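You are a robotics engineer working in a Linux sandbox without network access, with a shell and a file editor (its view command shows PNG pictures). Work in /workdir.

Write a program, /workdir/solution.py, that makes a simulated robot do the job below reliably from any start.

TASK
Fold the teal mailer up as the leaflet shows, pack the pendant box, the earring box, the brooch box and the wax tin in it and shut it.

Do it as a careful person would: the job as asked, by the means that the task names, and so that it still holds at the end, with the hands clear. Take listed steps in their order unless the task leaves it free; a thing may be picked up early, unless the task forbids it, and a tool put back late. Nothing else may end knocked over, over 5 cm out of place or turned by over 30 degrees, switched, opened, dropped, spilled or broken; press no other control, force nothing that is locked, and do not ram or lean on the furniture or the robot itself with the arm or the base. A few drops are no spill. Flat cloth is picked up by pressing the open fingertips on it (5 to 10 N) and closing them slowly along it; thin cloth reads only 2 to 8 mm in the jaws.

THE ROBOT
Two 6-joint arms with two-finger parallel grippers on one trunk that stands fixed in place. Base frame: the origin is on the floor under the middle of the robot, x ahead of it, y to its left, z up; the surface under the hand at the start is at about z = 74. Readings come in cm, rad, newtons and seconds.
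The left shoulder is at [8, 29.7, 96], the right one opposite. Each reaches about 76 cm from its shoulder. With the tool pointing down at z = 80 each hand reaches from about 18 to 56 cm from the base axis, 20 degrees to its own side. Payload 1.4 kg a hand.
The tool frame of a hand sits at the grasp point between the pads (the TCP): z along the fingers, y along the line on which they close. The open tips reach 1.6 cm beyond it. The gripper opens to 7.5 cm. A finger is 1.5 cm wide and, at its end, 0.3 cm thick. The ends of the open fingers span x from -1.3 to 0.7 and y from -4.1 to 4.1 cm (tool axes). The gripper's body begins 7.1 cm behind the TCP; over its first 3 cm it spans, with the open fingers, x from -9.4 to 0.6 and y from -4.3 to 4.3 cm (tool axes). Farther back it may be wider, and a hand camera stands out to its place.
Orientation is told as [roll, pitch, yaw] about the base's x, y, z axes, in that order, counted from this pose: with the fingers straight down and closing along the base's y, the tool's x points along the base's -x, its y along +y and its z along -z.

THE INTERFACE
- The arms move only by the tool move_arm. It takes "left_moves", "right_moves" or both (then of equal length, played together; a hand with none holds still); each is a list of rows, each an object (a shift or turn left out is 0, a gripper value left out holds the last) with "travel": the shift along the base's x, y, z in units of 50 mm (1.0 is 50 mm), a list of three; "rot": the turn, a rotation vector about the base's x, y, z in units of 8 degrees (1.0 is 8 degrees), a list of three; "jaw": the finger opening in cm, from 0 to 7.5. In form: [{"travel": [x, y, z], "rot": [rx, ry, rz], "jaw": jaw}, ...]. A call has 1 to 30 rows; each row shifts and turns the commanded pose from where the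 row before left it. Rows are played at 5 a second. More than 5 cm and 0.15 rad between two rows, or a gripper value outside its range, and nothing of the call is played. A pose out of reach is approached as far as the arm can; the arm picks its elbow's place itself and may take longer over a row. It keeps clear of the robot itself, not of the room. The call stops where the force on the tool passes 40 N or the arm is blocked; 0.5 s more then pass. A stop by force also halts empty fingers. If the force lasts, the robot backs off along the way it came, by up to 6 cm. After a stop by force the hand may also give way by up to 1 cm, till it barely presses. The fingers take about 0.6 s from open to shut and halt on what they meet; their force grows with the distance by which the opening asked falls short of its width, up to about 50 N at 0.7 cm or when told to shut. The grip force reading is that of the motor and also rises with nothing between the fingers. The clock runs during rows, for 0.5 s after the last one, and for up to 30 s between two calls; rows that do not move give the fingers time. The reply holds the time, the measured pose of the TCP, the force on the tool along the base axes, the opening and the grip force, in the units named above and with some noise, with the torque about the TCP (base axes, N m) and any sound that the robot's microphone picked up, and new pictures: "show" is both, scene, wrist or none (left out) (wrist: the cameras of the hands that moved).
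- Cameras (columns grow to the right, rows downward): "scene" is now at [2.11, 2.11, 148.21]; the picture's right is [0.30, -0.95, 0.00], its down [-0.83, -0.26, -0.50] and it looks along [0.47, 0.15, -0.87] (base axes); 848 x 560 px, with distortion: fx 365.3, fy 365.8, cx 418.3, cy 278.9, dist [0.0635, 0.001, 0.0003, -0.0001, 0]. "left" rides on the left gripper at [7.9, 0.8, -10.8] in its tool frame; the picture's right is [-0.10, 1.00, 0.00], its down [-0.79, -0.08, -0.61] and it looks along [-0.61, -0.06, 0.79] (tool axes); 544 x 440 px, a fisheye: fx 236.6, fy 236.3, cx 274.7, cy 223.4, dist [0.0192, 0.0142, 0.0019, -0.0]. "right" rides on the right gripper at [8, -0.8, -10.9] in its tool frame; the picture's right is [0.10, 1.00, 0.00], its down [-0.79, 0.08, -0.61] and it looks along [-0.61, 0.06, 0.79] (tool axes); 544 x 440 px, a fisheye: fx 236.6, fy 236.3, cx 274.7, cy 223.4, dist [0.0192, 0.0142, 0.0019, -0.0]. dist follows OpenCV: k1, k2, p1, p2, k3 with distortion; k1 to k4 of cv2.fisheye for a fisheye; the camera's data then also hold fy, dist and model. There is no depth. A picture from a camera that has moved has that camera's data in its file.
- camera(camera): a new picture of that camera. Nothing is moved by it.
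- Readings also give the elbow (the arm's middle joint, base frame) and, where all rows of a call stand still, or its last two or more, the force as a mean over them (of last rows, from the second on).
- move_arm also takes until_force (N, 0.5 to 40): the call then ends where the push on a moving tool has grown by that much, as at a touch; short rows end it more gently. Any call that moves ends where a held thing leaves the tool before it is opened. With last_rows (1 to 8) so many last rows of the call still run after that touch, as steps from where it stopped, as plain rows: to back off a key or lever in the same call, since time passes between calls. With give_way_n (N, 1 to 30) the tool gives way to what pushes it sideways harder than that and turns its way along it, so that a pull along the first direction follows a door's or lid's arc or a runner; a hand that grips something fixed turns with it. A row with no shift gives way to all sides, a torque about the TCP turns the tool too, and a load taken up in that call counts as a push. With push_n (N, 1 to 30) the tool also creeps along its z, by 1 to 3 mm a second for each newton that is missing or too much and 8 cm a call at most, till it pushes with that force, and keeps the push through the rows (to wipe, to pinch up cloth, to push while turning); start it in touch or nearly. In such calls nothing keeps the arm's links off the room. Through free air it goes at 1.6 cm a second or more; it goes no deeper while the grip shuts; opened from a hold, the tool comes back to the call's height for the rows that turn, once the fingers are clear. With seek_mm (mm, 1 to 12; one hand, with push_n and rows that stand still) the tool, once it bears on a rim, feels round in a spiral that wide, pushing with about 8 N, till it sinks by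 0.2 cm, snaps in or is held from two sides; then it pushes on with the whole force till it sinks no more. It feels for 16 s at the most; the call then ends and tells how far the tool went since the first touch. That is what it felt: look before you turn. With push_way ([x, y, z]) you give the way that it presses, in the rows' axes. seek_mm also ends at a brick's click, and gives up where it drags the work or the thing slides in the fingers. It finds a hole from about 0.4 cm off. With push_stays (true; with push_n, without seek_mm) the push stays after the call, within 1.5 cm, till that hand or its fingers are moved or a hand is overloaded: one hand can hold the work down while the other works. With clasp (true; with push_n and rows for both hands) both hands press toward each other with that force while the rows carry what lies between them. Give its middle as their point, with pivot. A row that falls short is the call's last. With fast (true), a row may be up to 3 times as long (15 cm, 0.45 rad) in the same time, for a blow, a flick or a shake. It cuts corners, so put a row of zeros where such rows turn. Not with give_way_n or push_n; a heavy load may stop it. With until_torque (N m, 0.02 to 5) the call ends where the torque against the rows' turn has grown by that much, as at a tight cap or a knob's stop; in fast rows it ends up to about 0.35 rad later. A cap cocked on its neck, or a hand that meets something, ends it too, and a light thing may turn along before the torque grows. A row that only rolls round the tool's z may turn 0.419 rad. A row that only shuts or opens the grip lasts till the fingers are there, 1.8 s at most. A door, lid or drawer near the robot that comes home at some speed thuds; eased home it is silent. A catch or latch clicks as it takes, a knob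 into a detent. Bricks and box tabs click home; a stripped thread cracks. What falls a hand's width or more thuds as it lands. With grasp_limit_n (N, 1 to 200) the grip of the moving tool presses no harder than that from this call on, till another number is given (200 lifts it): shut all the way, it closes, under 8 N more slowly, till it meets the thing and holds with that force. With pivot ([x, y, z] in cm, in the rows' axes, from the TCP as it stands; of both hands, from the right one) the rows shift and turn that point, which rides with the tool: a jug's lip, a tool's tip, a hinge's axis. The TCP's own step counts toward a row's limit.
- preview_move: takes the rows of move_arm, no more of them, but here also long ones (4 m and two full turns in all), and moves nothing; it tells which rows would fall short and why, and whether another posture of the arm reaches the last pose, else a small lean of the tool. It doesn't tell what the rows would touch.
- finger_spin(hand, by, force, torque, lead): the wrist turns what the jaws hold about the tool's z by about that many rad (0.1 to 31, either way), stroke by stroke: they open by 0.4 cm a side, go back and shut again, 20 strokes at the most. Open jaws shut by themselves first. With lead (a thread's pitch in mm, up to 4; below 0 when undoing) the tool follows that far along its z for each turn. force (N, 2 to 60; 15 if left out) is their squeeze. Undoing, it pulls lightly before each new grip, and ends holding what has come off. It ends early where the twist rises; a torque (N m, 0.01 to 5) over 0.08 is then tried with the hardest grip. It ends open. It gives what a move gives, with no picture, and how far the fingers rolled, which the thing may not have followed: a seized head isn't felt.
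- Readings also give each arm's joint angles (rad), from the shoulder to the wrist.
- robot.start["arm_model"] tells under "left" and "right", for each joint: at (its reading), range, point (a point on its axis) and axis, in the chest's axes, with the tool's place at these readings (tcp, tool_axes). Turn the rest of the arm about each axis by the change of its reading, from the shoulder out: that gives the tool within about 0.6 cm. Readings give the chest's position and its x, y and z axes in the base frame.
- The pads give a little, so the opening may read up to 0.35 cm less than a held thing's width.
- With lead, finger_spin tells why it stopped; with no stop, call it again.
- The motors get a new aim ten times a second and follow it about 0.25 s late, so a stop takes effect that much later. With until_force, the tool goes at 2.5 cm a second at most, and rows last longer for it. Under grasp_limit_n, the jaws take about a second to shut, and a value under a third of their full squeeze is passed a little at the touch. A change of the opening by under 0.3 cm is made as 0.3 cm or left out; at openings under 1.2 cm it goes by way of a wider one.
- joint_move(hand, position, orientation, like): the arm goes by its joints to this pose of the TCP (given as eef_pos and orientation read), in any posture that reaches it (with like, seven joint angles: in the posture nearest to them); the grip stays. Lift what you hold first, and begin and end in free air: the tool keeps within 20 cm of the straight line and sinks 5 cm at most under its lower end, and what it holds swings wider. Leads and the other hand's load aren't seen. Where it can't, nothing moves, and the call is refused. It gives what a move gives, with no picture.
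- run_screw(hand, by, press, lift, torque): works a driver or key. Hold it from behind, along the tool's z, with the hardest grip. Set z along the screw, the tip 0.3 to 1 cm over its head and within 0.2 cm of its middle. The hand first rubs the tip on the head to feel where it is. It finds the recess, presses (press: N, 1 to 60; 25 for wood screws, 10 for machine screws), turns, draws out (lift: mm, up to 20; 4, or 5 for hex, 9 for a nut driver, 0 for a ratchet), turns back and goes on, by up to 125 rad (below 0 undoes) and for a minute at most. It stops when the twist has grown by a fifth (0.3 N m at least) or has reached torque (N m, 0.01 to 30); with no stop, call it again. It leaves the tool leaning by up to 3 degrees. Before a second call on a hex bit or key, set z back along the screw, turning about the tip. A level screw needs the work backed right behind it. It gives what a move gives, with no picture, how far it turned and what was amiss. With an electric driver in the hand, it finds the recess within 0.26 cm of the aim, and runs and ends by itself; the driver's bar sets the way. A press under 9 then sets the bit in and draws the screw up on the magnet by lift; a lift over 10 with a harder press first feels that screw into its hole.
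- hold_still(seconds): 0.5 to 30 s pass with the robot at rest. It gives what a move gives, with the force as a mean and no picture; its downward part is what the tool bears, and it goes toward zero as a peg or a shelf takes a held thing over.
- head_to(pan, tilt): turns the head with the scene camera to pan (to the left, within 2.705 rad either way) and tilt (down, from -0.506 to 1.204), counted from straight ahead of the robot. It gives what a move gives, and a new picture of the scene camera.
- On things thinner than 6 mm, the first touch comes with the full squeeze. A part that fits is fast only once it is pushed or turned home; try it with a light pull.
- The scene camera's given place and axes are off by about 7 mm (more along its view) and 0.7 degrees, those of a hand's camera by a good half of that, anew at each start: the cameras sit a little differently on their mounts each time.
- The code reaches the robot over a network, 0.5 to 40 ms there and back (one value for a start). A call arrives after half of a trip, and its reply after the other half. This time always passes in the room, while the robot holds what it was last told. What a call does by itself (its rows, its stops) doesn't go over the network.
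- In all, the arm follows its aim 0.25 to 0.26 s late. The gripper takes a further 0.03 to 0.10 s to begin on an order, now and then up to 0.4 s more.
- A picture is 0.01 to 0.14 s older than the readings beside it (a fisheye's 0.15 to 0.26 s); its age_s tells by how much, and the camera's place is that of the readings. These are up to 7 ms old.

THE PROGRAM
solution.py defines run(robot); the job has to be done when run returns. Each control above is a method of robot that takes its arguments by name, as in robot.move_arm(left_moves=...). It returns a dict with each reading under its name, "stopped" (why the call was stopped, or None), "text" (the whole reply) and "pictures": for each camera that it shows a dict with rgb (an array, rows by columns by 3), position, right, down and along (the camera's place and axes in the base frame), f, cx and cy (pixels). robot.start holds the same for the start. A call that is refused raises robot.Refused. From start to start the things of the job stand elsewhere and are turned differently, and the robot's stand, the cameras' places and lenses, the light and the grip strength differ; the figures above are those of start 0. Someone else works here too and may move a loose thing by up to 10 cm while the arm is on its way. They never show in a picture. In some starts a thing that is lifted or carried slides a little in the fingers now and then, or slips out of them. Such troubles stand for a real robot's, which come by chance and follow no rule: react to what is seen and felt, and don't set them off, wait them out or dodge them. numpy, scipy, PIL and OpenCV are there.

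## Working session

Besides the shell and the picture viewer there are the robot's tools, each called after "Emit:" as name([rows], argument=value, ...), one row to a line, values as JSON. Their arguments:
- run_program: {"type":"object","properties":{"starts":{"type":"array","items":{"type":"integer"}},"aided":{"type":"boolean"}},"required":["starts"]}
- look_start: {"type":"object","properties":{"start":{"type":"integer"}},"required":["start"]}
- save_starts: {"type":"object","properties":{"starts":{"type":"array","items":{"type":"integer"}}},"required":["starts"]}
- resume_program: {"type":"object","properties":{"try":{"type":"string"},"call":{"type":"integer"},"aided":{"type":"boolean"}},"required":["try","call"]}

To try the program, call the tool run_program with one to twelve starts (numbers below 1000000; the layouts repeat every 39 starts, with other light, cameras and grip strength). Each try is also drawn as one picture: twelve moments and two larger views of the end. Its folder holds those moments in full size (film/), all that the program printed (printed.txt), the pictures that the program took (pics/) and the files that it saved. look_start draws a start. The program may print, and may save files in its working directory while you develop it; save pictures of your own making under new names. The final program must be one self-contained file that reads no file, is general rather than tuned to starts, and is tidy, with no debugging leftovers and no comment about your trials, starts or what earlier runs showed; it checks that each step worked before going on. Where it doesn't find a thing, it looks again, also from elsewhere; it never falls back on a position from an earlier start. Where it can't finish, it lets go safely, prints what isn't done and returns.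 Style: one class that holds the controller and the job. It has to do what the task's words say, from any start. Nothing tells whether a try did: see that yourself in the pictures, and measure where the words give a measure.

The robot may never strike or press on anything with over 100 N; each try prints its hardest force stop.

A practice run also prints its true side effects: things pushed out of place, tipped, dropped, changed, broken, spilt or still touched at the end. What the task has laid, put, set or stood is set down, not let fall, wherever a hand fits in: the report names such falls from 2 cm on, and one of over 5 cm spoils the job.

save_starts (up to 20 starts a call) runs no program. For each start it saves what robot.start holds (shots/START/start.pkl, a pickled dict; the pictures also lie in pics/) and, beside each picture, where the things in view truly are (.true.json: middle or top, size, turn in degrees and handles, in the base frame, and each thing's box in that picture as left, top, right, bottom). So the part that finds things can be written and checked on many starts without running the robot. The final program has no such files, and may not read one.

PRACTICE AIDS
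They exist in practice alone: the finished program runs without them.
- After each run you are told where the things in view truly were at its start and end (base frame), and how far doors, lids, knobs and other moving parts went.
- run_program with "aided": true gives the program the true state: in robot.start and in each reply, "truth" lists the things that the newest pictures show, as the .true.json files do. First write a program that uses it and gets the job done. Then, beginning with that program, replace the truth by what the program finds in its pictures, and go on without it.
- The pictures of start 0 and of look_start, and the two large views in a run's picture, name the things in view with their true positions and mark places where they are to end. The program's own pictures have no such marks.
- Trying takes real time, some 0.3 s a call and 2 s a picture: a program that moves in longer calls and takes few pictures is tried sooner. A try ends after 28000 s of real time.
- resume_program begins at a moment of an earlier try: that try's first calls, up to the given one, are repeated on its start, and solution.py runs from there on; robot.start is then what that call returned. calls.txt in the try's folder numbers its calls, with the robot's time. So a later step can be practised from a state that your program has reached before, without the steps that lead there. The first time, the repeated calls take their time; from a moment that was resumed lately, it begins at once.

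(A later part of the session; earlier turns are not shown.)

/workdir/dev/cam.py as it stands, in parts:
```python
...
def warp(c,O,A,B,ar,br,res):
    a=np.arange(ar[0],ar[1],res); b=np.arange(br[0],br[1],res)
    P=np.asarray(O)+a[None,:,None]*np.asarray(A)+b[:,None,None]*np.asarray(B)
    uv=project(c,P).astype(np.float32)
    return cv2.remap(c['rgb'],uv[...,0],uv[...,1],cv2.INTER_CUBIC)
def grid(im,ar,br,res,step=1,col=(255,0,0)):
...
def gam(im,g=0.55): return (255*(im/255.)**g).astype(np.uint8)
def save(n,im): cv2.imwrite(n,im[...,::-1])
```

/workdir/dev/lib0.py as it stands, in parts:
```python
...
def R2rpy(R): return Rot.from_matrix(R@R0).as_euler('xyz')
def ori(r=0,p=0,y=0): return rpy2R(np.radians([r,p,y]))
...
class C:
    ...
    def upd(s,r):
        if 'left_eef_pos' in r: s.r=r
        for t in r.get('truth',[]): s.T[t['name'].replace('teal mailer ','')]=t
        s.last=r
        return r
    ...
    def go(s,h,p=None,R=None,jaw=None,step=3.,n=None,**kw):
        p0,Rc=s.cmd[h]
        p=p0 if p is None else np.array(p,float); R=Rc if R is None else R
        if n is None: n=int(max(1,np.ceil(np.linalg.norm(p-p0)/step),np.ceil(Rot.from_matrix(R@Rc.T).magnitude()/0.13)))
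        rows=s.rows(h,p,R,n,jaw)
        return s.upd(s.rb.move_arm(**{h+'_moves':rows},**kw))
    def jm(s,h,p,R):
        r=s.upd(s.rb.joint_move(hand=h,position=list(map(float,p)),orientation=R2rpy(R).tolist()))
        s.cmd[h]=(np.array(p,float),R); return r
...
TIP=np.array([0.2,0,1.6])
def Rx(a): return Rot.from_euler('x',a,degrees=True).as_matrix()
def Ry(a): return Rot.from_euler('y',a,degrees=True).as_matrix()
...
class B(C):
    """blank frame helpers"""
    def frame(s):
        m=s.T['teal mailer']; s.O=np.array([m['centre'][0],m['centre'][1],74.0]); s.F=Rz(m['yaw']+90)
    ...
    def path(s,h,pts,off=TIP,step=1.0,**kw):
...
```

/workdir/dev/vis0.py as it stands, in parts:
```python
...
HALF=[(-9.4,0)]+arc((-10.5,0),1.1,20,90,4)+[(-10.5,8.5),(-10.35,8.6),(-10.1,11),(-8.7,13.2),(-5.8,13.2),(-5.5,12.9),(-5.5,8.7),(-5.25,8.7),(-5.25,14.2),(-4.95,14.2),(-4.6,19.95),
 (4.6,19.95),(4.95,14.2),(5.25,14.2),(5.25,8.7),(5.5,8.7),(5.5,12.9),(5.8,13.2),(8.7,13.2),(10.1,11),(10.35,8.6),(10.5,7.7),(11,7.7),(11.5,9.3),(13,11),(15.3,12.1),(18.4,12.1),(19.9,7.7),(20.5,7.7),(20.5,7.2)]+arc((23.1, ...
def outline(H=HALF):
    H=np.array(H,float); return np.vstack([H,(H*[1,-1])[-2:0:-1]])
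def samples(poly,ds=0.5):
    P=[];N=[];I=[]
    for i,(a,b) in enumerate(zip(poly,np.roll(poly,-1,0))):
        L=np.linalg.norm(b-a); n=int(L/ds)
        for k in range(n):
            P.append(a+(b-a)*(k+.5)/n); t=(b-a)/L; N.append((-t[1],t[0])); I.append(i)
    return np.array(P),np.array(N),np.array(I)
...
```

```bash
cd /workdir; cat > dev/kin.py <<'EOF'
import numpy as np
from scipy.spatial.transform import Rotation as Rot
R0=np.diag([-1.,1,-1])
def rv(v):
    a=np.linalg.norm(v)
    if a<1e-12: return np.eye(3)
    k=np.asarray(v)/a; K=np.array([[0,-k[2],k[1]],[k[2],0,-k[0]],[-k[1],k[0],0]])
    return np.eye(3)+np.sin(a)*K+(1-np.cos(a))*K@K
class Arm:
    def __init__(s,start,h):
        m=start['arm_model'][h]; k=[0,1,3,4,5,6]; s.k=k
        C=np.array(start['chest position'],float); A=np.array(start['chest axes'],float).T
        s.at=np.array(m['at'])[k]; s.rng=np.array(m['range'])[k]
        s.pt=np.array(m['point'])[k]@A.T+C; ax=np.array(m['axis'])[k]@A.T; s.ax=ax/np.linalg.norm(ax,axis=1)[:,None]
        s.tcp=A@np.array(m['tcp'])+C; u,_,vt=np.linalg.svd(A@np.array(m['tool_axes']).T); s.R=u@vt
        s.side=1 if h=='left' else -1
    def fk(s,q):
        R=np.eye(3); t=np.zeros(3); P=[];A=[]
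        for i in range(6):
            P.append(R@s.pt[i]+t); A.append(R@s.ax[i])
            Q=rv(s.ax[i]*(q[i]-s.at[i])); t=t+R@(s.pt[i]-Q@s.pt[i]); R=R@Q
        return R@s.tcp+t,R@s.R,np.array(P),np.array(A)
    def ik(s,p,R,q=None):
        if q is None:
            az=np.arctan2(p[1]-s.pt[0][1],p[0]-s.pt[0][0]); q=np.array([az*s.ax[0][2],0.9,1.5,0.6,1.57,0.])
            R1=s.fk(q)[1]; x=R1.T@R[:,0]; q[5]=np.arctan2(x[1],x[0])*np.sign(s.ax[5]@s.R[:,2])
        q=np.array(q,float)
        for _ in range(40):
            p1,R1,P,A=s.fk(q); e=np.r_[p-p1,20*Rot.from_matrix(R@R1.T).as_rotvec()]
            if np.linalg.norm(e)<1e-3: break
            J=np.vstack([np.cross(A,p1-P).T,20*A.T]); d=np.linalg.solve(J.T@J+0.3*np.eye(6),J.T@e)
            q+=d*min(1,0.5/np.abs(d).max())
        else:
            if np.linalg.norm(e)>0.05: return q,-1.0
        return q,min((q-s.rng[:,0]).min(),(s.rng[:,1]-q).min())
EOF
cat > dev/e2.py <<'EOF'
def run(robot):
    c=B(robot); c.pic(); c.frame(); O=c.O.copy()
    arms={h:Arm(robot.start,h) for h in('left','right')}
    data=[]; rng=np.random.default_rng(1)
    for h,s in(('left',1),('right',-1)): c.jm(h,[28,s*34,97],ori(0,0,0))
    for pan,tilt in((0,1.0),(0,1.2),(0.3,1.0),(-0.3,1.0),(0,0.8)):
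        r=c.upd(robot.head_to(pan=pan,tilt=tilt)); data.append(('scene',r['pictures']['scene'],None,dict(c.T)))
    for h,s in(('left',1),('right',-1)):
        Rs=[ori(0,0,0),ori(0,-25,0),ori(-40*s,0,0),ori(-40*s,-25,0),Rx(-25*s)@ori(0,0,-90*s),Rx(-45*s)@ori(0,0,-90*s),Ry(-35)@Rx(-25*s)@ori(0,0,-90*s),ori(0,-45,0),ori(0,-20,-45*s),ori(0,0,35*s),ori(15*s,-15,0)]
        for R in Rs:
            for k in range(2):
                for tr in range(60):
                    tip=O+[rng.uniform(-10,14),s*rng.uniform(-4,16),rng.uniform(5,13)]
                    p=tip-R@TIP; q,m=arms[h].ik(p,R)
                    cp=p+R@[7.9,0,-10.8]; ca=R@[-.61,0,.79]; hit=cp+ca*(cp[2]-74)/max(-ca[2],.2)
                    if m>0.1 and np.linalg.norm(hit[:2]-O[:2]-[3,0])<14 and cp[2]>82: break
                else: continue
                try:
                    c.jm(h,p,R)
                except robot.Refused as e: print('ref',h,tip,str(e)[:80]); continue
                r=c.go(h,jaw=[7.5,0][k],n=3); rd={k:v for k,v in r.items() if k not in('pictures','truth','text')}
                pic=c.pic(h)['pictures'][h]
                data.append((h,pic,rd,None))
        c.jm(h,[28,s*34,97],ori(0,0,0))
    pickle.dump((data,{k:v for k,v in robot.start.items() if k!='pictures'}),open('cal.pkl','wb'))
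    print(len(data))
EOF
cat dev/lib0.py dev/kin.py dev/e2.py > solution.py
cd dev; python -c "
import pickle,numpy as np
from kin import *
from lib0 import *
s=pickle.load(open('../shots/33/start.pkl','rb'))
for h in('left','right'):
    a=Arm(s,h); q=np.array(s[h+'_joint angles'])[a.k]; p,R,_,_=a.fk(q); print(p,s[h+'_eef_pos'],R2rpy(R),s[h+'_orientation'])
    print(a.ik(p,R),q)
    print(a.ik(np.array([40,0,80.]),ori(0,0,-90*a.side)),a.ik(np.array([40,10*a.side,80.]),ori(-45*a.side,0,0)))
"
```

```text
[ 25.41  47.03 100.46] [25.4, 47.03, 100.47] [0.01 0.   0.  ] [0.009, 0.0, 0.003]
(array([-0.62,  0.08,  1.65,  1.41,  1.58, -0.61]), np.float64(0.12389024211447097)) [-0.62  0.08  1.65  1.41  1.58 -0.61]
(array([ 0.79,  0.99,  1.09,  1.07,  1.57, -0.78]), np.float64(0.46827658500593583)) (array([0.21, 0.71, 1.85, 0.38, 0.81, 0.29]), np.float64(0.7726009809850799))
[31.96 -9.79 97.44] [31.93, -9.77, 97.46] [0. 0. 0.] [0.004, 0.0, 0.002]
(array([0.59, 0.36, 1.43, 1.36, 1.57, 0.59]), np.float64(0.17790486318295984)) [0.59 0.36 1.43 1.36 1.57 0.58]
(array([ 0.79,  0.98,  1.09,  1.07,  1.57, -0.78]), np.float64(0.4680947656517238)) (array([0.21, 0.71, 1.85, 0.38, 0.81, 0.29]), np.float64(0.7725285177227496))
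```

Emit:
run_program(starts=[33,0,7], aided=true)

```text
start 33: the program ran to its end; ended at 111 s after 121 calls; force stops 0; side effects: none; picture: runs/017_start33/film.png
truly, at the start (base frame, cm): teal mailer middle [42.1, 2.7, 74.1], turned -84.0 degrees; pendant box middle [45.8, 27.1, 74.9], turned -30.0 degrees; teal mailer inside top [42.5, 2.7, 74.3], turned -84.0 degrees; earring box middle [59.0, -16.9, 74.9], turned -66.0 degrees; brooch box middle [55.1, -24.2, 74.9], turned 57.0 degrees; wax tin middle [47.3, 19.7, 74.8], turned -55.0 degrees; teal mailer right front ear middle [35.5, -8.7, 74.1], turned to -0.0 degrees (shut 90.0, open 0.0); teal mailer right outer wall middle [43.2, -8.8, 74.1], turned to -0.0 degrees (shut 90.0, open 0.0); teal mailer front wall middle [34.4, 1.9, 74.1], turned to 0.0 degrees (shut 90.0, open 0.0); teal mailer right wall top middle [43.5, -11.7, 74.1], turned to -0.0 degrees (shut 90.0, open 0.0); teal mailer right inner wall middle [43.8, -14.6, 74.1], turned to -0.0 degrees (shut 90.0, open 0.0); teal mailer right back ear middle [50.8, -7.2, 74.1], turned to 0.0 degrees (shut 90.0, open 0.0); teal mailer left front ear middle [33.5, 12.6, 74.1], turned to -0.0 degrees (shut 90.0, open 0.0); teal mailer back wall middle [49.9, 3.4, 74.1], turned to -0.0 degrees (shut 90.0, open 0.0); teal mailer left outer wall middle [41.0, 14.1, 74.1], turned to -0.0 degrees (shut 90.0, open 0.0); teal mailer right lid wing middle [58.5, -5.4, 74.1], turned to 0.0 degrees (shut 90.0, open 0.0)
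truly, at the end (base frame, cm): teal mailer middle [42.1, 2.7, 74.1], turned -84.0 degrees; pendant box middle [45.8, 27.1, 74.9], turned -30.0 degrees; teal mailer inside top [42.5, 2.7, 74.3], turned -84.0 degrees; earring box middle [59.0, -16.9, 74.9], turned -66.0 degrees; brooch box middle [55.1, -24.2, 74.9], turned 57.0 degrees; wax tin middle [47.3, 19.7, 74.8], turned -55.0 degrees; teal mailer left inner wall middle [40.4, 20.0, 74.1], turned to -0.0 degrees (shut 90.0, open 0.0); teal mailer left wall top middle [40.7, 17.1, 74.1], turned to -0.0 degrees (shut 90.0, open 0.0); teal mailer left front ear middle [33.5, 12.6, 74.1], turned to -0.0 degrees (shut 90.0, open 0.0); teal mailer left outer wall middle [41.0, 14.1, 74.1], turned to -0.0 degrees (shut 90.0, open 0.0); teal mailer right inner wall middle [43.8, -14.6, 74.1], turned to -0.0 degrees (shut 90.0, open 0.0); teal mailer right front ear middle [35.5, -8.7, 74.1], turned to -0.0 degrees (shut 90.0, open 0.0); teal mailer right wall top middle [43.5, -11.7, 74.1], turned to -0.0 degrees (shut 90.0, open 0.0); teal mailer left back ear middle [48.7, 14.1, 74.1], turned to 0.0 degrees (shut 90.0, open 0.0); teal mailer right outer wall middle [43.2, -8.8, 74.1], turned to -0.0 degrees (shut 90.0, open 0.0); teal mailer front wall middle [34.4, 1.9, 74.1], turned to 0.0 degrees (shut 90.0, open 0.0)
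truly, parts that move: teal mailer right front ear turns from 90 (shut) to 0 (open) degrees: -0 at the start, -0 to -0 on the way, -0 at the end; teal mailer right outer wall turns from 90 (shut) to 0 (open) degrees: -0 at the start, -0 to -0 on the way, -0 at the end; teal mailer front wall turns from 90 (shut) to 0 (open) degrees: 0 at the start, 0 to 0 on the way, 0 at the end; teal mailer right wall top turns from 90 (shut) to 0 (open) degrees: -0 at the start, -0 to -0 on the way, -0 at the end; teal mailer right inner wall turns from 90 (shut) to 0 (open) degrees: -0 at the start, -0 to -0 on the way, -0 at the end; teal mailer right back ear turns from 90 (shut) to 0 (open) degrees: 0 at the start, 0 to 0 on the way, 0 at the end; teal mailer left front ear turns from 90 (shut) to 0 (open) degrees: -0 at the start, -0 to -0 on the way, -0 at the end; teal mailer back wall turns from 90 (shut) to 0 (open) degrees: -0 at the start, -0 to -0 on the way, -0 at the end
42

start 0: the program ran to its end; ended at 102 s after 117 calls; force stops 0; side effects: none; picture: runs/017_start0/film.png
truly, at the start (base frame, cm): teal mailer middle [36.8, 8.3, 74.1], turned -95.0 degrees; pendant box middle [53.7, 33.1, 74.9], turned 94.0 degrees; teal mailer inside top [37.2, 8.3, 74.3], turned -95.0 degrees; earring box middle [40.8, -16.0, 74.9], turned -132.0 degrees; brooch box middle [50.2, -15.8, 74.9], turned 177.0 degrees; wax tin middle [46.0, 35.4, 74.8], turned 90.0 degrees; teal mailer right front ear middle [28.3, -1.8, 74.1], turned to -0.0 degrees (shut 90.0, open 0.0); teal mailer right wall top middle [35.7, -6.1, 74.1], turned to -0.0 degrees (shut 90.0, open 0.0); teal mailer right outer wall middle [35.9, -3.2, 74.1], turned to -0.0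 degrees (shut 90.0, open 0.0); teal mailer right inner wall middle [35.4, -9.0, 74.1], turned to -0.0 degrees (shut 90.0, open 0.0); teal mailer front wall middle [29.1, 8.9, 74.1], turned to 0.0 degrees (shut 90.0, open 0.0); teal mailer left front ear middle [30.1, 19.6, 74.1], turned to -0.0 degrees (shut 90.0, open 0.0); teal mailer right back ear middle [43.6, -3.0, 74.1], turned to 0.0 degrees (shut 90.0, open 0.0); teal mailer left inner wall middle [38.2, 25.6, 74.1], turned to -0.0 degrees (shut 90.0, open 0.0); teal mailer left wall top middle [38.0, 22.7, 74.1], turned to -0.0 degrees (shut 90.0, open 0.0); teal mailer left outer wall middle [37.8, 19.8, 74.1], turned to -0.0 degrees (shut 90.0, open 0.0)
truly, at the end (base frame, cm): teal mailer middle [36.8, 8.3, 74.1], turned -95.0 degrees; pendant box middle [53.7, 33.1, 74.9], turned 94.0 degrees; teal mailer inside top [37.2, 8.3, 74.3], turned -95.0 degrees; earring box middle [40.8, -16.0, 74.9], turned -132.0 degrees; brooch box middle [50.2, -15.8, 74.9], turned 177.0 degrees; wax tin middle [46.0, 35.4, 74.8], turned 90.0 degrees; teal mailer left inner wall middle [38.2, 25.6, 74.1], turned to -0.0 degrees (shut 90.0, open 0.0); teal mailer left front ear middle [30.1, 19.6, 74.1], turned to -0.0 degrees (shut 90.0, open 0.0); teal mailer left wall top middle [38.0, 22.7, 74.1], turned to -0.0 degrees (shut 90.0, open 0.0); teal mailer left outer wall middle [37.8, 19.8, 74.1], turned to -0.0 degrees (shut 90.0, open 0.0); teal mailer left back ear middle [45.3, 18.4, 74.1], turned to 0.0 degrees (shut 90.0, open 0.0); teal mailer front wall middle [29.1, 8.9, 74.1], turned to 0.0 degrees (shut 90.0, open 0.0); teal mailer right inner wall middle [35.4, -9.0, 74.1], turned to -0.0 degrees (shut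 90.0, open 0.0); teal mailer right wall top middle [35.7, -6.1, 74.1], turned to -0.0 degrees (shut 90.0, open 0.0); teal mailer left lid wing middle [53.1, 16.6, 74.1], turned to 0.0 degrees (shut 90.0, open 0.0); teal mailer back wall middle [44.6, 7.7, 74.1], turned to -0.0 degrees (shut 90.0, open 0.0)
truly, parts that move: teal mailer right front ear turns from 90 (shut) to 0 (open) degrees: -0 at the start, -0 to -0 on the way, -0 at the end; teal mailer right wall top turns from 90 (shut) to 0 (open) degrees: -0 at the start, -0 to -0 on the way, -0 at the end; teal mailer right outer wall turns from 90 (shut) to 0 (open) degrees: -0 at the start, -0 to -0 on the way, -0 at the end; teal mailer right inner wall turns from 90 (shut) to 0 (open) degrees: -0 at the start, -0 to -0 on the way, -0 at the end; teal mailer front wall turns from 90 (shut) to 0 (open) degrees: 0 at the start, 0 to 0 on the way, 0 at the end; teal mailer left front ear turns from 90 (shut) to 0 (open) degrees: -0 at the start, -0 to -0 on the way, -0 at the end; teal mailer right back ear turns from 90 (shut) to 0 (open) degrees: 0 at the start, 0 to 0 on the way, 0 at the end; teal mailer left inner wall turns from 90 (shut) to 0 (open) degrees: -0 at the start, -0 to -0 on the way, -0 at the end
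ref left [29.63 11.51 79.75] it found no way there; nothing moved
ref right [27.92 -6.72 80.66] it found no way there; nothing moved
40

start 7: the program ran to its end; ended at 110 s after 121 calls; force stops 0; side effects: none; picture: runs/017_start7/film.png
truly, at the start (base frame, cm): teal mailer middle [45.8, -8.0, 74.1], turned -113.0 degrees; pendant box middle [44.7, 17.2, 74.9], turned 3.0 degrees; teal mailer inside top [46.1, -8.1, 74.3], turned -113.0 degrees; earring box middle [45.2, -32.5, 74.9], turned 153.0 degrees; brooch box middle [60.3, -31.4, 74.9], turned -124.0 degrees; wax tin middle [57.2, 19.5, 74.8], turned 149.0 degrees; teal mailer right inner wall middle [39.0, -24.0, 74.1], turned to -0.0 degrees (shut 90.0, open 0.0); teal mailer right wall top middle [40.1, -21.3, 74.1], turned to -0.0 degrees (shut 90.0, open 0.0); teal mailer right front ear middle [34.5, -14.8, 74.1], turned to -0.0 degrees (shut 90.0, open 0.0); teal mailer right outer wall middle [41.3, -18.5, 74.1], turned to -0.0 degrees (shut 90.0, open 0.0); teal mailer right back ear middle [48.7, -20.8, 74.1], turned to 0.0 degrees (shut 90.0, open 0.0); teal mailer front wall middle [38.6, -4.9, 74.1], turned to 0.0 degrees (shut 90.0, open 0.0); teal mailer right lid wing middle [56.3, -22.8, 74.1], turned to 0.0 degrees (shut 90.0, open 0.0); teal mailer back wall middle [53.0, -11.0, 74.1], turned to -0.0 degrees (shut 90.0, open 0.0); teal mailer lid middle [60.0, -14.0, 74.1], turned to -0.0 degrees (shut 90.0, open 0.0); teal mailer left front ear middle [42.9, 4.9, 74.1], turned to -0.0 degrees (shut 90.0, open 0.0)
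truly, at the end (base frame, cm): teal mailer middle [45.8, -8.0, 74.1], turned -113.0 degrees; pendant box middle [44.7, 17.2, 74.9], turned 3.0 degrees; teal mailer inside top [46.1, -8.1, 74.3], turned -113.0 degrees; earring box middle [45.2, -32.5, 74.9], turned 153.0 degrees; brooch box middle [60.3, -31.4, 74.9], turned -124.0 degrees; wax tin middle [57.2, 19.5, 74.8], turned 149.0 degrees; teal mailer right inner wall middle [39.0, -24.0, 74.1], turned to -0.0 degrees (shut 90.0, open 0.0); teal mailer right wall top middle [40.1, -21.3, 74.1], turned to -0.0 degrees (shut 90.0, open 0.0); teal mailer right front ear middle [34.5, -14.8, 74.1], turned to -0.0 degrees (shut 90.0, open 0.0); teal mailer right outer wall middle [41.3, -18.5, 74.1], turned to -0.0 degrees (shut 90.0, open 0.0); teal mailer right back ear middle [48.7, -20.8, 74.1], turned to 0.0 degrees (shut 90.0, open 0.0); teal mailer right lid wing middle [56.3, -22.8, 74.1], turned to 0.0 degrees (shut 90.0, open 0.0); teal mailer front wall middle [38.6, -4.9, 74.1], turned to 0.0 degrees (shut 90.0, open 0.0); teal mailer left front ear middle [42.9, 4.9, 74.1], turned to -0.0 degrees (shut 90.0, open 0.0); teal mailer back wall middle [53.0, -11.0, 74.1], turned to -0.0 degrees (shut 90.0, open 0.0); teal mailer left inner wall middle [52.5, 8.1, 74.1], turned to -0.0 degrees (shut 90.0, open 0.0)
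truly, parts that move: teal mailer right inner wall turns from 90 (shut) to 0 (open) degrees: -0 at the start, -0 to -0 on the way, -0 at the end; teal mailer right wall top turns from 90 (shut) to 0 (open) degrees: -0 at the start, -0 to -0 on the way, -0 at the end; teal mailer right front ear turns from 90 (shut) to 0 (open) degrees: -0 at the start, -0 to -0 on the way, -0 at the end; teal mailer right outer wall turns from 90 (shut) to 0 (open) degrees: -0 at the start, -0 to -0 on the way, -0 at the end; teal mailer right back ear turns from 90 (shut) to 0 (open) degrees: 0 at the start, 0 to 0 on the way, 0 at the end; teal mailer front wall turns from 90 (shut) to 0 (open) degrees: 0 at the start, 0 to 0 on the way, 0 at the end; teal mailer right lid wing turns from 90 (shut) to 0 (open) degrees: 0 at the start, 0 to 0 on the way, 0 at the end; teal mailer back wall turns from 90 (shut) to 0 (open) degrees: -0 at the start, -0 to -0 on the way, -0 at the end
42
```

```bash
cd /workdir/dev; cat > /tmp/m.py <<'EOF'
import pickle,sys,numpy as np,cv2
sys.path.insert(0,'/workdir/dev')
from cam import *
d,s=pickle.load(open('/workdir/runs/017_start33/cal.pkl','rb'))
ims=[x[1]['rgb'] for x in d if x[0]=='left'][:12]
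M=np.vstack([np.hstack([cv2.resize(i,(408,330),interpolation=cv2.INTER_AREA) for i in ims[k*4:k*4+4]]) for k in range(3)])
save('/tmp/m.png',gam(M,0.7))
save('/tmp/s.png',gam(d[0][1]['rgb'],0.7))
EOF
python /tmp/m.py
```

```text
(no output)
```

View /tmp/m.png

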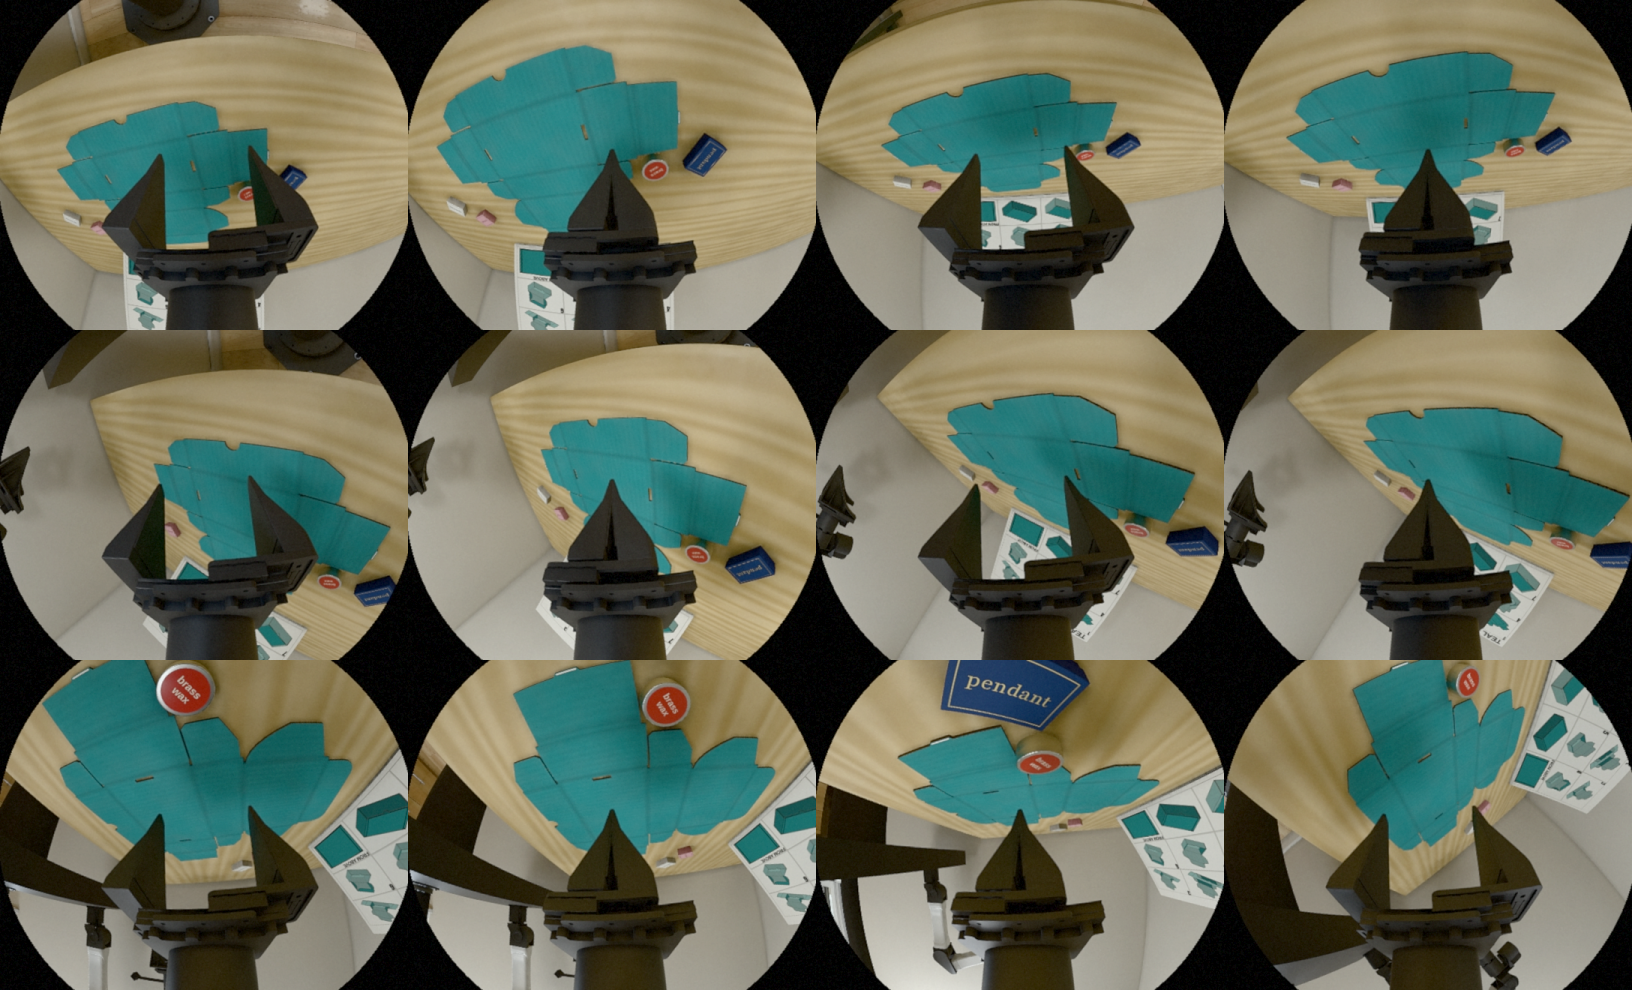

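View /tmp/s.png

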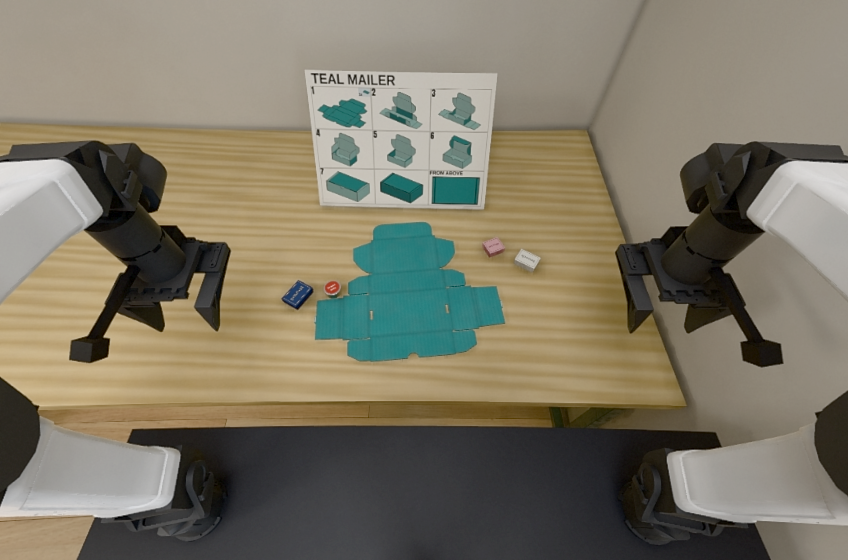

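```bash
cd /workdir/dev; cat > vis1.py <<'EOF'
import numpy as np, cv2
from scipy.spatial.transform import Rotation as Rot
from scipy.optimize import least_squares
from cam import *
from kin import *
from vis0 import outline,samples,HALF
def camR(c): return np.stack([c['right'],c['down'],c['along']],1)
def lens(c,X):
    x,y,z=X[...,0],X[...,1],X[...,2]; k=c['dist']
    if c['model']=='fisheye':
        r=np.hypot(x,y); th=np.arctan2(r,z); t2=th*th
        s=th*(1+t2*(k[0]+t2*(k[1]+t2*(k[2]+t2*k[3]))))/np.maximum(r,1e-9); a,b=x*s,y*s
    else:
        x=x/z;y=y/z;r2=x*x+y*y; s=1+r2*(k[0]+r2*(k[1]+r2*k[4]))
        a=x*s+2*k[2]*x*y+k[3]*(r2+2*x*x); b=y*s+k[2]*(r2+2*y*y)+2*k[3]*x*y
    return np.stack([c['cx']+c['f']*a,c['cy']+c['fy']*b],-1)
def maps(rgb):
    f=rgb.astype(np.float32); r,g,b=f[...,0],f[...,1],f[...,2]
    fb=cv2.GaussianBlur(f,(0,0),0.8); s=fb.sum(2)+25
    teal=((fb[...,1]+fb[...,2])/2-fb[...,0])/s; wood=(fb[...,0]-fb[...,2])/s
    w=wood>0.1; k=np.median((g+b)[w]/r[w])
    return (g+b)-k*r,teal,wood
def find(M,uv,nn,R):
    S,teal,wood=M; t=np.arange(-R-4,R+4.01,0.5)
    xy=(uv[:,None]+nn[:,None]*t[None,:,None]).astype(np.float32)
    g=lambda im:cv2.remap(im,xy[...,0],xy[...,1],cv2.INTER_LINEAR,borderValue=0)
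    s,te,wo=g(S),g(teal),g(wood)
    k=np.arange(8,len(t)-8)
    ok=(te[:,k-5]>0.13)&(te[:,k-8]>0.13)&(wo[:,k+8]>0.06)&(te[:,k+5]<0.1)
    lvl=(s[:,k-5]+s[:,k-6]+s[:,k-7])/6
    cross=ok&(s[:,k]>=lvl)&(s[:,k+1]<lvl)
    pos=t[k]+0.5*(s[:,k]-lvl)/np.maximum(s[:,k]-s[:,k+1],1e-6)
    cost=np.where(cross,np.abs(pos),1e9); j=cost.argmin(1); i=np.arange(len(uv))
    return pos[i,j],cost[i,j]<1e8
def measure(c,M,C,Rc,P,T,R):
    X=(P-C)@Rc; uv=lens(c,X); d=lens(c,(P+0.05*T-C)@Rc)-uv
    L=np.linalg.norm(d,axis=1); d/=L[:,None]; nn=np.stack([d[:,1],-d[:,0]],1)
    off,ok=find(M,uv,nn,R); ok&=(X[:,2]>0.15*np.linalg.norm(X,axis=1))
    return uv+nn*np.where(ok,off,0)[:,None],nn,ok
def blank_pts(x,y,yaw,H=HALF,ds=0.5):
    P,N,I=samples(outline(H),ds); F=rv([0,0,yaw])
    P3=np.c_[P,np.full(len(P),0.15)]@F.T+[x,y,74]; T=np.c_[N[:,1],-N[:,0],np.zeros(len(P))]@F.T
    return P3,T,P,N,I
def pnp(c,P,T,C=None,Rc=None,sched=(30,20,10,5,3,2)):
    M=maps(c['rgb']); C=np.array(c['position'],float) if C is None else C
    if Rc is None: u,_,vt=np.linalg.svd(camR(c)); Rc=u@vt
    for R in sched:
        m,nn,ok=measure(c,M,C,Rc,P,T,R)
        def res(x): return np.r_[((lens(c,(P[ok]-C-x[:3])@(rv(x[3:]/20)@Rc))-m[ok])*nn[ok]).sum(1),x*0.05*R]
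        o=least_squares(res,np.zeros(6),loss='cauchy',f_scale=max(0.4,R/4),max_nfev=15); x=o.x
        C=C+x[:3]; Rc=rv(x[3:]/20)@Rc
    return C,Rc,m,nn,ok,res(x*0 if 0 else np.zeros(6))[:-6]
def truth_pose(T):
    n={'front wall':(-5.1,0),'back wall':(5.1,0),'left outer wall':(0,8.85),'right outer wall':(0,-8.85),'left inner wall':(0,14.85),'right inner wall':(0,-14.85),'left wall top':(0,14.15),'right wall top':(0,-14.15),'lid':(10.5,0)}
    A=np.array([v for k,v in n.items() if k in T]); Bm=np.array([T[k]['pivot'][:2] for k in n if k in T])
    a=A-A.mean(0); b=Bm-Bm.mean(0); yaw=np.arctan2((a[:,0]*b[:,1]-a[:,1]*b[:,0]).sum(),(a*b).sum())
    o=Bm.mean(0)-rv([0,0,yaw])[:2,:2]@A.mean(0); return o[0],o[1],yaw
EOF
cat > /tmp/a.py <<'EOF'
import pickle,sys
sys.path.insert(0,'/workdir/dev')
from vis1 import *
np.set_printoptions(precision=2,suppress=True,linewidth=200)
out={}; ims=[]
for st in(33,0,7):
    d,s=pickle.load(open(f'/workdir/runs/017_start{st}/cal.pkl','rb'))
    bp=truth_pose(d[4][3]); P,T,_,_,_=blank_pts(*bp); F=rv([0,0,bp[2]]); o=[]
    for k,(h,c,rd,_) in enumerate(d):
        C,Rc,m,nn,ok,r=pnp(c,P,T); o.append((C,Rc,ok.sum(),np.median(abs(r))))
        if st==33 and k%2==0: print(h,ok.sum(),'med %.2f'%np.median(abs(r)),C-c['position'],np.degrees(Rot.from_matrix(Rc@camR(c).T).as_rotvec()))
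        if h!='scene' and np.median(abs(r))<0.5:
            c2=dict(c,position=C,right=Rc[:,0],down=Rc[:,1],along=Rc[:,2])
            for sg in(1,-1):
                w=warp(c2,[bp[0],bp[1],74.15],F[:,0],sg*F[:,1],(-12,26),(-1,21),0.025).astype(np.float32)
                a=np.arange(-12,26,0.025); b=np.arange(-1,21,0.025); G=np.array([bp[0],bp[1],74.15])+a[None,:,None]*F[:,0]+b[:,None,None]*sg*F[:,1]-C
                D=np.linalg.norm(G,axis=2); wt=(-G[...,2]/D)**3/D**4*(w.sum(2)>130)*(w.max(2)-w.min(2)>30)
                if not ims: ims=[np.zeros_like(w),np.zeros_like(wt)]
                ims[0]+=w*wt[...,None]; ims[1]+=wt
    out[st]=(bp,o)
pickle.dump(out,open('/tmp/pnp.pkl','wb'))
im=(ims[0]/(ims[1][...,None]+1e-15)).clip(0,255).astype(np.uint8); np.save('/tmp/mos.npy',im)
im=grid(gam(im,0.75),(-12,26),(-1,21),0.025)
cv2.polylines(im,[((np.array(HALF)-[-12,-1])/0.025).astype(np.int32)],False,(255,0,255),1)
save('/tmp/m.png',im)
EOF
time python /tmp/a.py
```

```text
scene 0 med nan [0. 0. 0.] [-0.  0.  0.]
scene 262 med 0.18 [-0.85  0.11 -0.14] [ 0.23 -0.16  0.23]
scene 0 med nan [0. 0. 0.] [-0. -0.  0.]
left 0 med nan [0. 0. 0.] [0. 0. 0.]
left 0 med nan [0. 0. 0.] [ 0.  0. -0.]
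left 0 med nan [0. 0. 0.] [-0.  0.  0.]
left 0 med nan [0. 0. 0.] [-0. -0. -0.]
left 0 med nan [0. 0. 0.] [ 0.  0. -0.]
left 0 med nan [0. 0. 0.] [ 0.  0. -0.]
left 0 med nan [0. 0. 0.] [-0.  0. -0.]
left 0 med nan [0. 0. 0.] [ 0.  0. -0.]
left 0 med nan [0. 0. 0.] [ 0. -0. -0.]
right 0 med nan [0. 0. 0.] [ 0. -0. -0.]
right 0 med nan [0. 0. 0.] [-0. -0. -0.]
right 0 med nan [0. 0. 0.] [ 0.  0. -0.]
right 0 med nan [0. 0. 0.] [-0.  0. -0.]
right 0 med nan [0. 0. 0.] [-0.  0. -0.]
right 0 med nan [0. 0. 0.] [ 0. -0.  0.]
right 0 med nan [0. 0. 0.] [0. 0. 0.]
right 0 med nan [0. 0. 0.] [ 0. -0. -0.]
right 0 med nan [0. 0. 0.] [ 0. -0.  0.]/workdir/dev/vis1.py:21: RuntimeWarning: invalid value encountered in divide
  w=wood>0.1; k=np.median((g+b)[w]/r[w])
numpy/_core/fromnumeric.py:3860: RuntimeWarning: Mean of empty slice.
  return _methods._mean(a, axis=axis, dtype=dtype,
numpy/_core/_methods.py:144: RuntimeWarning: invalid value encountered in scalar divide
  ret = ret.dtype.type(ret / rcount)
/workdir/dev/vis1.py:21: RuntimeWarning: divide by zero encountered in divide
  w=wood>0.1; k=np.median((g+b)[w]/r[w])
Traceback (most recent call last):
  File "/tmp/a.py", line 22, in <module>
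    im=(ims[0]/(ims[1][...,None]+1e-15)).clip(0,255).astype(np.uint8); np.save('/tmp/mos.npy',im)
        ~~~^^^
IndexError: list index out of range

real	0m4.198s
user	0m3.772s
sys	0m0.307s
```

View /tmp/m.png

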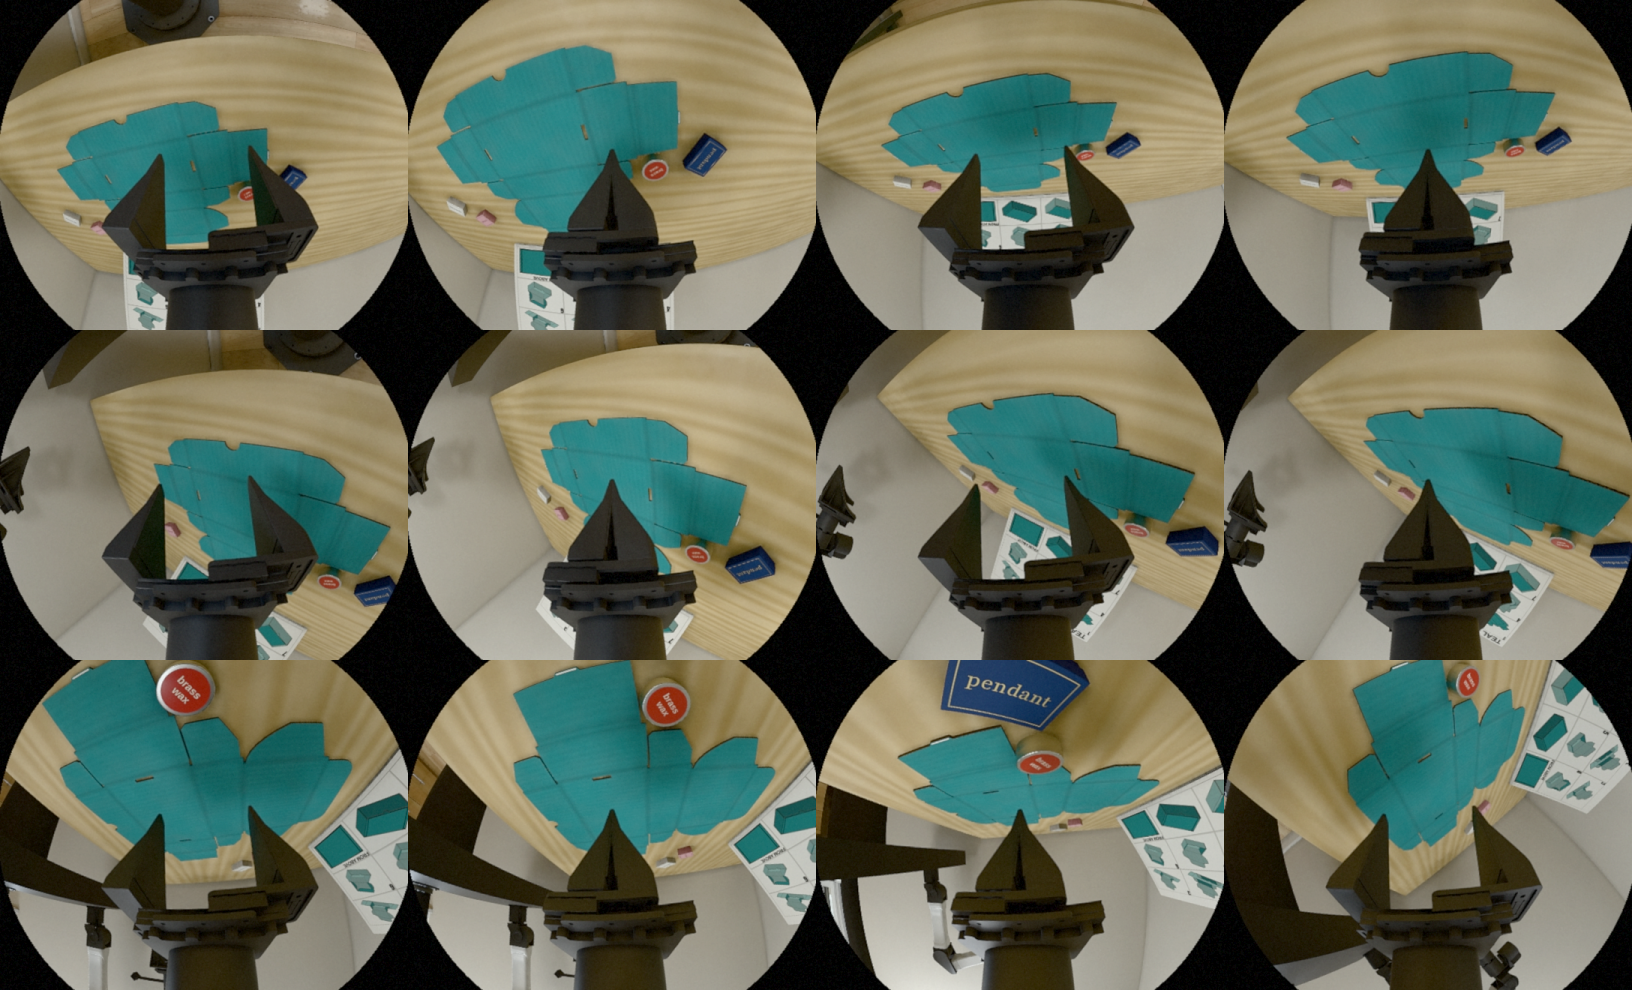

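```bash
cd /workdir/dev; sed -i 's|k=np.median((g+b)\[w\]/r\[w\])|k=np.median((g+b)[w]/(r[w]+.1))|' vis1.py; sed -i 's/k%2==0/k%3==0/' /tmp/a.py; time python /tmp/a.py
```

```text
scene 261 med 0.19 [-0.76  0.06 -0.15] [ 0.29 -0.25  0.28]
scene 260 med 0.17 [-0.66  0.12 -0.18] [ 0.27 -0.33  0.26]
left 191 med 0.21 [-0.87 -0.22  0.16] [ 0.84 -1.07  0.64]
left 166 med 0.14 [-0.87 -0.06 -0.03] [ 0.99 -0.79  0.7 ]
left 221 med 0.15 [-0.84 -0.03 -0.1 ] [ 0.54 -0.48  0.91]
left 232 med 0.27 [-0.08  0.69  0.04] [ 1.15 -0.42  0.45]
left 212 med 0.17 [-0.84  0.18  0.29] [ 0.54 -0.93  0.87]
left 194 med 0.14 [-1.   -0.41 -0.03] [ 0.33 -1.39  0.51]
right 167 med 0.18 [-1.12  0.06 -0.33] [-0.9  -2.51  0.84]
right 202 med 0.15 [-0.97 -0.07 -0.42] [-0.83 -2.3   0.44]
right 207 med 0.14 [-0.84 -0.27 -0.4 ] [-1.25 -2.11 -0.24]
right 233 med 0.23 [ 0.19 -0.36  0.43] [-1.2  -1.68  0.53]
right 194 med 0.17 [-0.5  -0.46  0.17] [-1.05 -1.96  0.28]
right 207 med 0.16 [-1.2   0.23 -0.34] [-0.93 -2.32  0.97]
real	1m24.159s
user	1m19.313s
sys	0m6.273s
```

View /tmp/m.png

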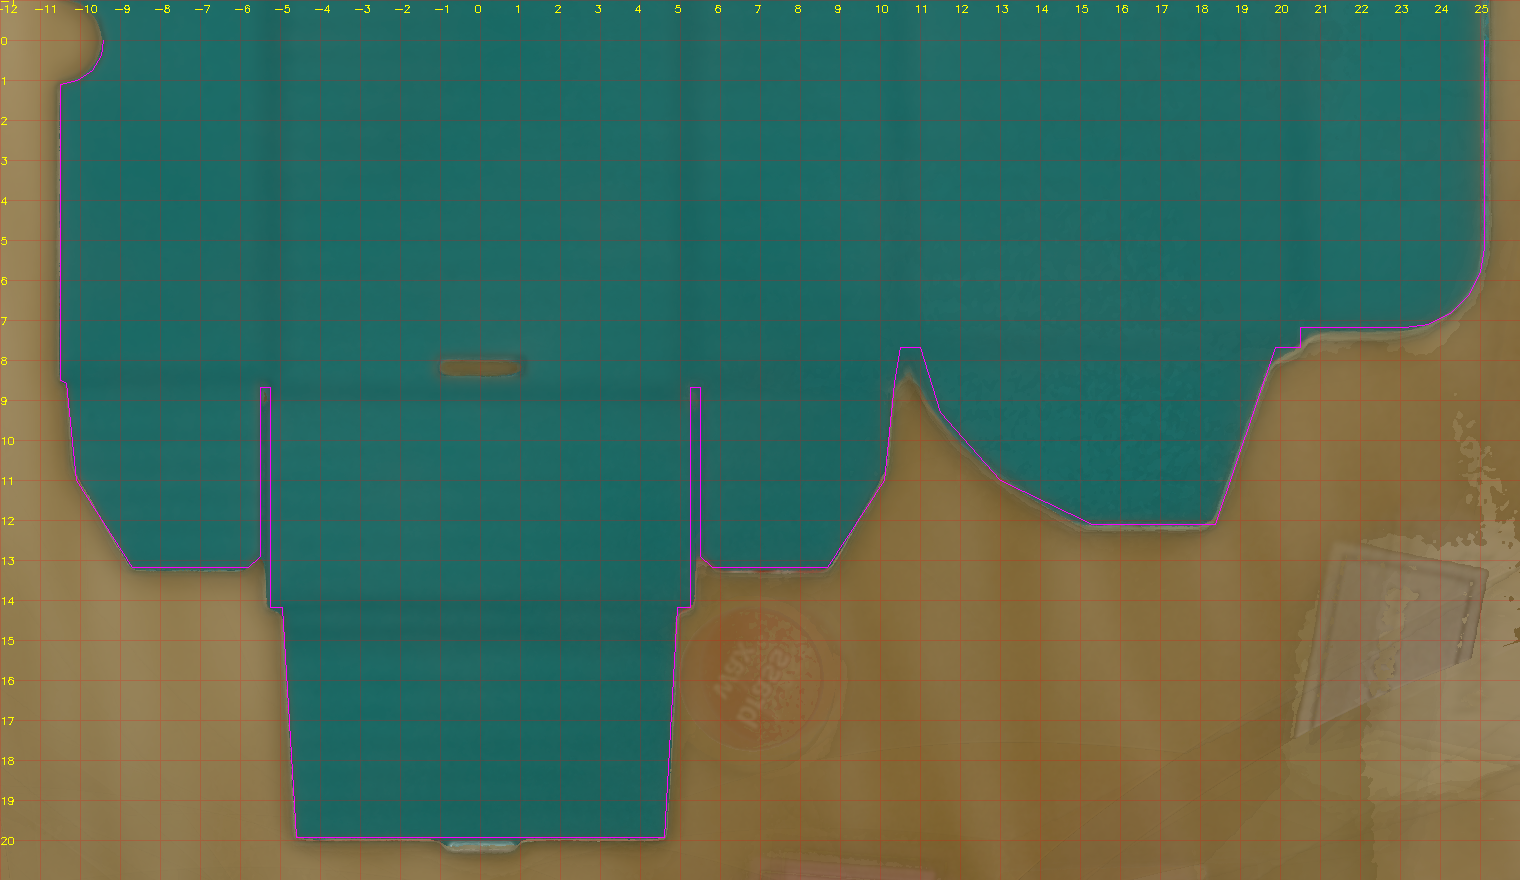

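```bash
cd /workdir/dev; cat > /tmp/b.py <<'EOF'
import pickle,sys,json,glob,collections
sys.path.insert(0,'/workdir/dev')
from vis1 import *
np.set_printoptions(precision=2,suppress=True,linewidth=200)
acc=collections.defaultdict(list)
for st in range(39):
    T={}
    for f in glob.glob(f'/workdir/shots/{st}/pics/*.true.json'):
        for t in json.load(open(f))['things']: T[t['name'].replace('teal mailer ','')]=t
    try: x,y,yaw=truth_pose(T)
    except: continue
    F=rv([0,0,yaw])[:2,:2]
    for k,t in T.items():
        if 'pivot' in t:
            p=F.T@(np.array(t['pivot'][:2])-[x,y]); c=F.T@(np.array(t['centre'][:2])-[x,y]); s=-1 if 'right' in k else 1
            acc[k.replace('right ','').replace('left ','')].append([p[0],p[1]*s,c[0],c[1]*s]+t['size'])
for k,v in acc.items(): print(k,len(v),np.mean(v,0))
out=pickle.load(open('/tmp/pnp.pkl','rb'))
for st in(33,0,7):
    d,s=pickle.load(open(f'/workdir/runs/017_start{st}/cal.pkl','rb')); bp,o=out[st]
    for h in('left','right'):
        a=Arm(s,h); D=[]
        for (hh,c,rd,_),(C,Rc,n,med) in zip(d,o):
            if hh!=h or not med<0.4 or n<120: continue
            q=np.array(rd[h+'_joint angles'])[a.k]; p,R,P,A=a.fk(q)
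            D.append((q,R.T@(c['position']-p),R.T@camR(c),C,Rc,c))
        mp=np.mean([x[1] for x in D],0); mR=Rot.from_matrix([x[2] for x in D]).mean().as_matrix()
        def grav(q):
            p,R,P,A=a.fk(q); com=[(P[1]+P[2])/2,(P[2]+P[3])/2,(P[3]+P[4])/2,p+R@[-3.5,0,-10]]; m=[1.47,.98,.85,.9]; j=[1,2,3,5]
            return np.array([sum(mm*np.cross(c-P[i],[0,0,-.0981])@A[i] for c,mm,jj in zip(com,m,j) if jj>=i) for i in range(6)])
        G=[grav(x[0]) for x in D]
        def res(x,mode):
            r=[]
            for (q,_,_,C,Rc,c),g in zip(D,G):
                dq=x[:6].copy()
                if mode>=1: dq+=x[12:18]*g
                if mode>=2: dq+=x[18:24]*np.tanh(g/0.02)
                p,R,_,_=a.fk(q+np.radians(dq))
                Cp=p+R@(mp+x[6:9]); Rp=R@rv(np.radians(x[9:12]))@mR
                X=C+Rc[:,2]*20
                r.append(np.r_[Cp+Rp[:,2]*20-X,np.degrees(Rot.from_matrix(Rp@Rc.T).as_rotvec())*.3])
            return np.r_[np.ravel(r),x[:6]*.01,x[6:9]*.2,x[9:12]*.2,x[12:]*.02]
        print(st,h,len(D),'mount sd',np.std([x[1] for x in D],0))
        for mode in(0,1,2):
            f=least_squares(res,np.zeros(24),args=(mode,)); r=f.fun[:-24].reshape(-1,6)
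            print('  ',mode,'rms',r[:,:3].std(0),r[:,3:].std(0)/.3,'dq',f.x[:6],'mnt',f.x[6:12], f.x[13:18] if mode else '',f.x[19:] if mode>1 else '')
EOF
python /tmp/b.py
```

```text
Traceback (most recent call last):
  File "/tmp/b.py", line 16, in <module>
    acc[k.replace('right ','').replace('left ','')].append([p[0],p[1]*s,c[0],c[1]*s]+t['size'])
                                                                                     ~^^^^^^^^
KeyError: 'size'
```

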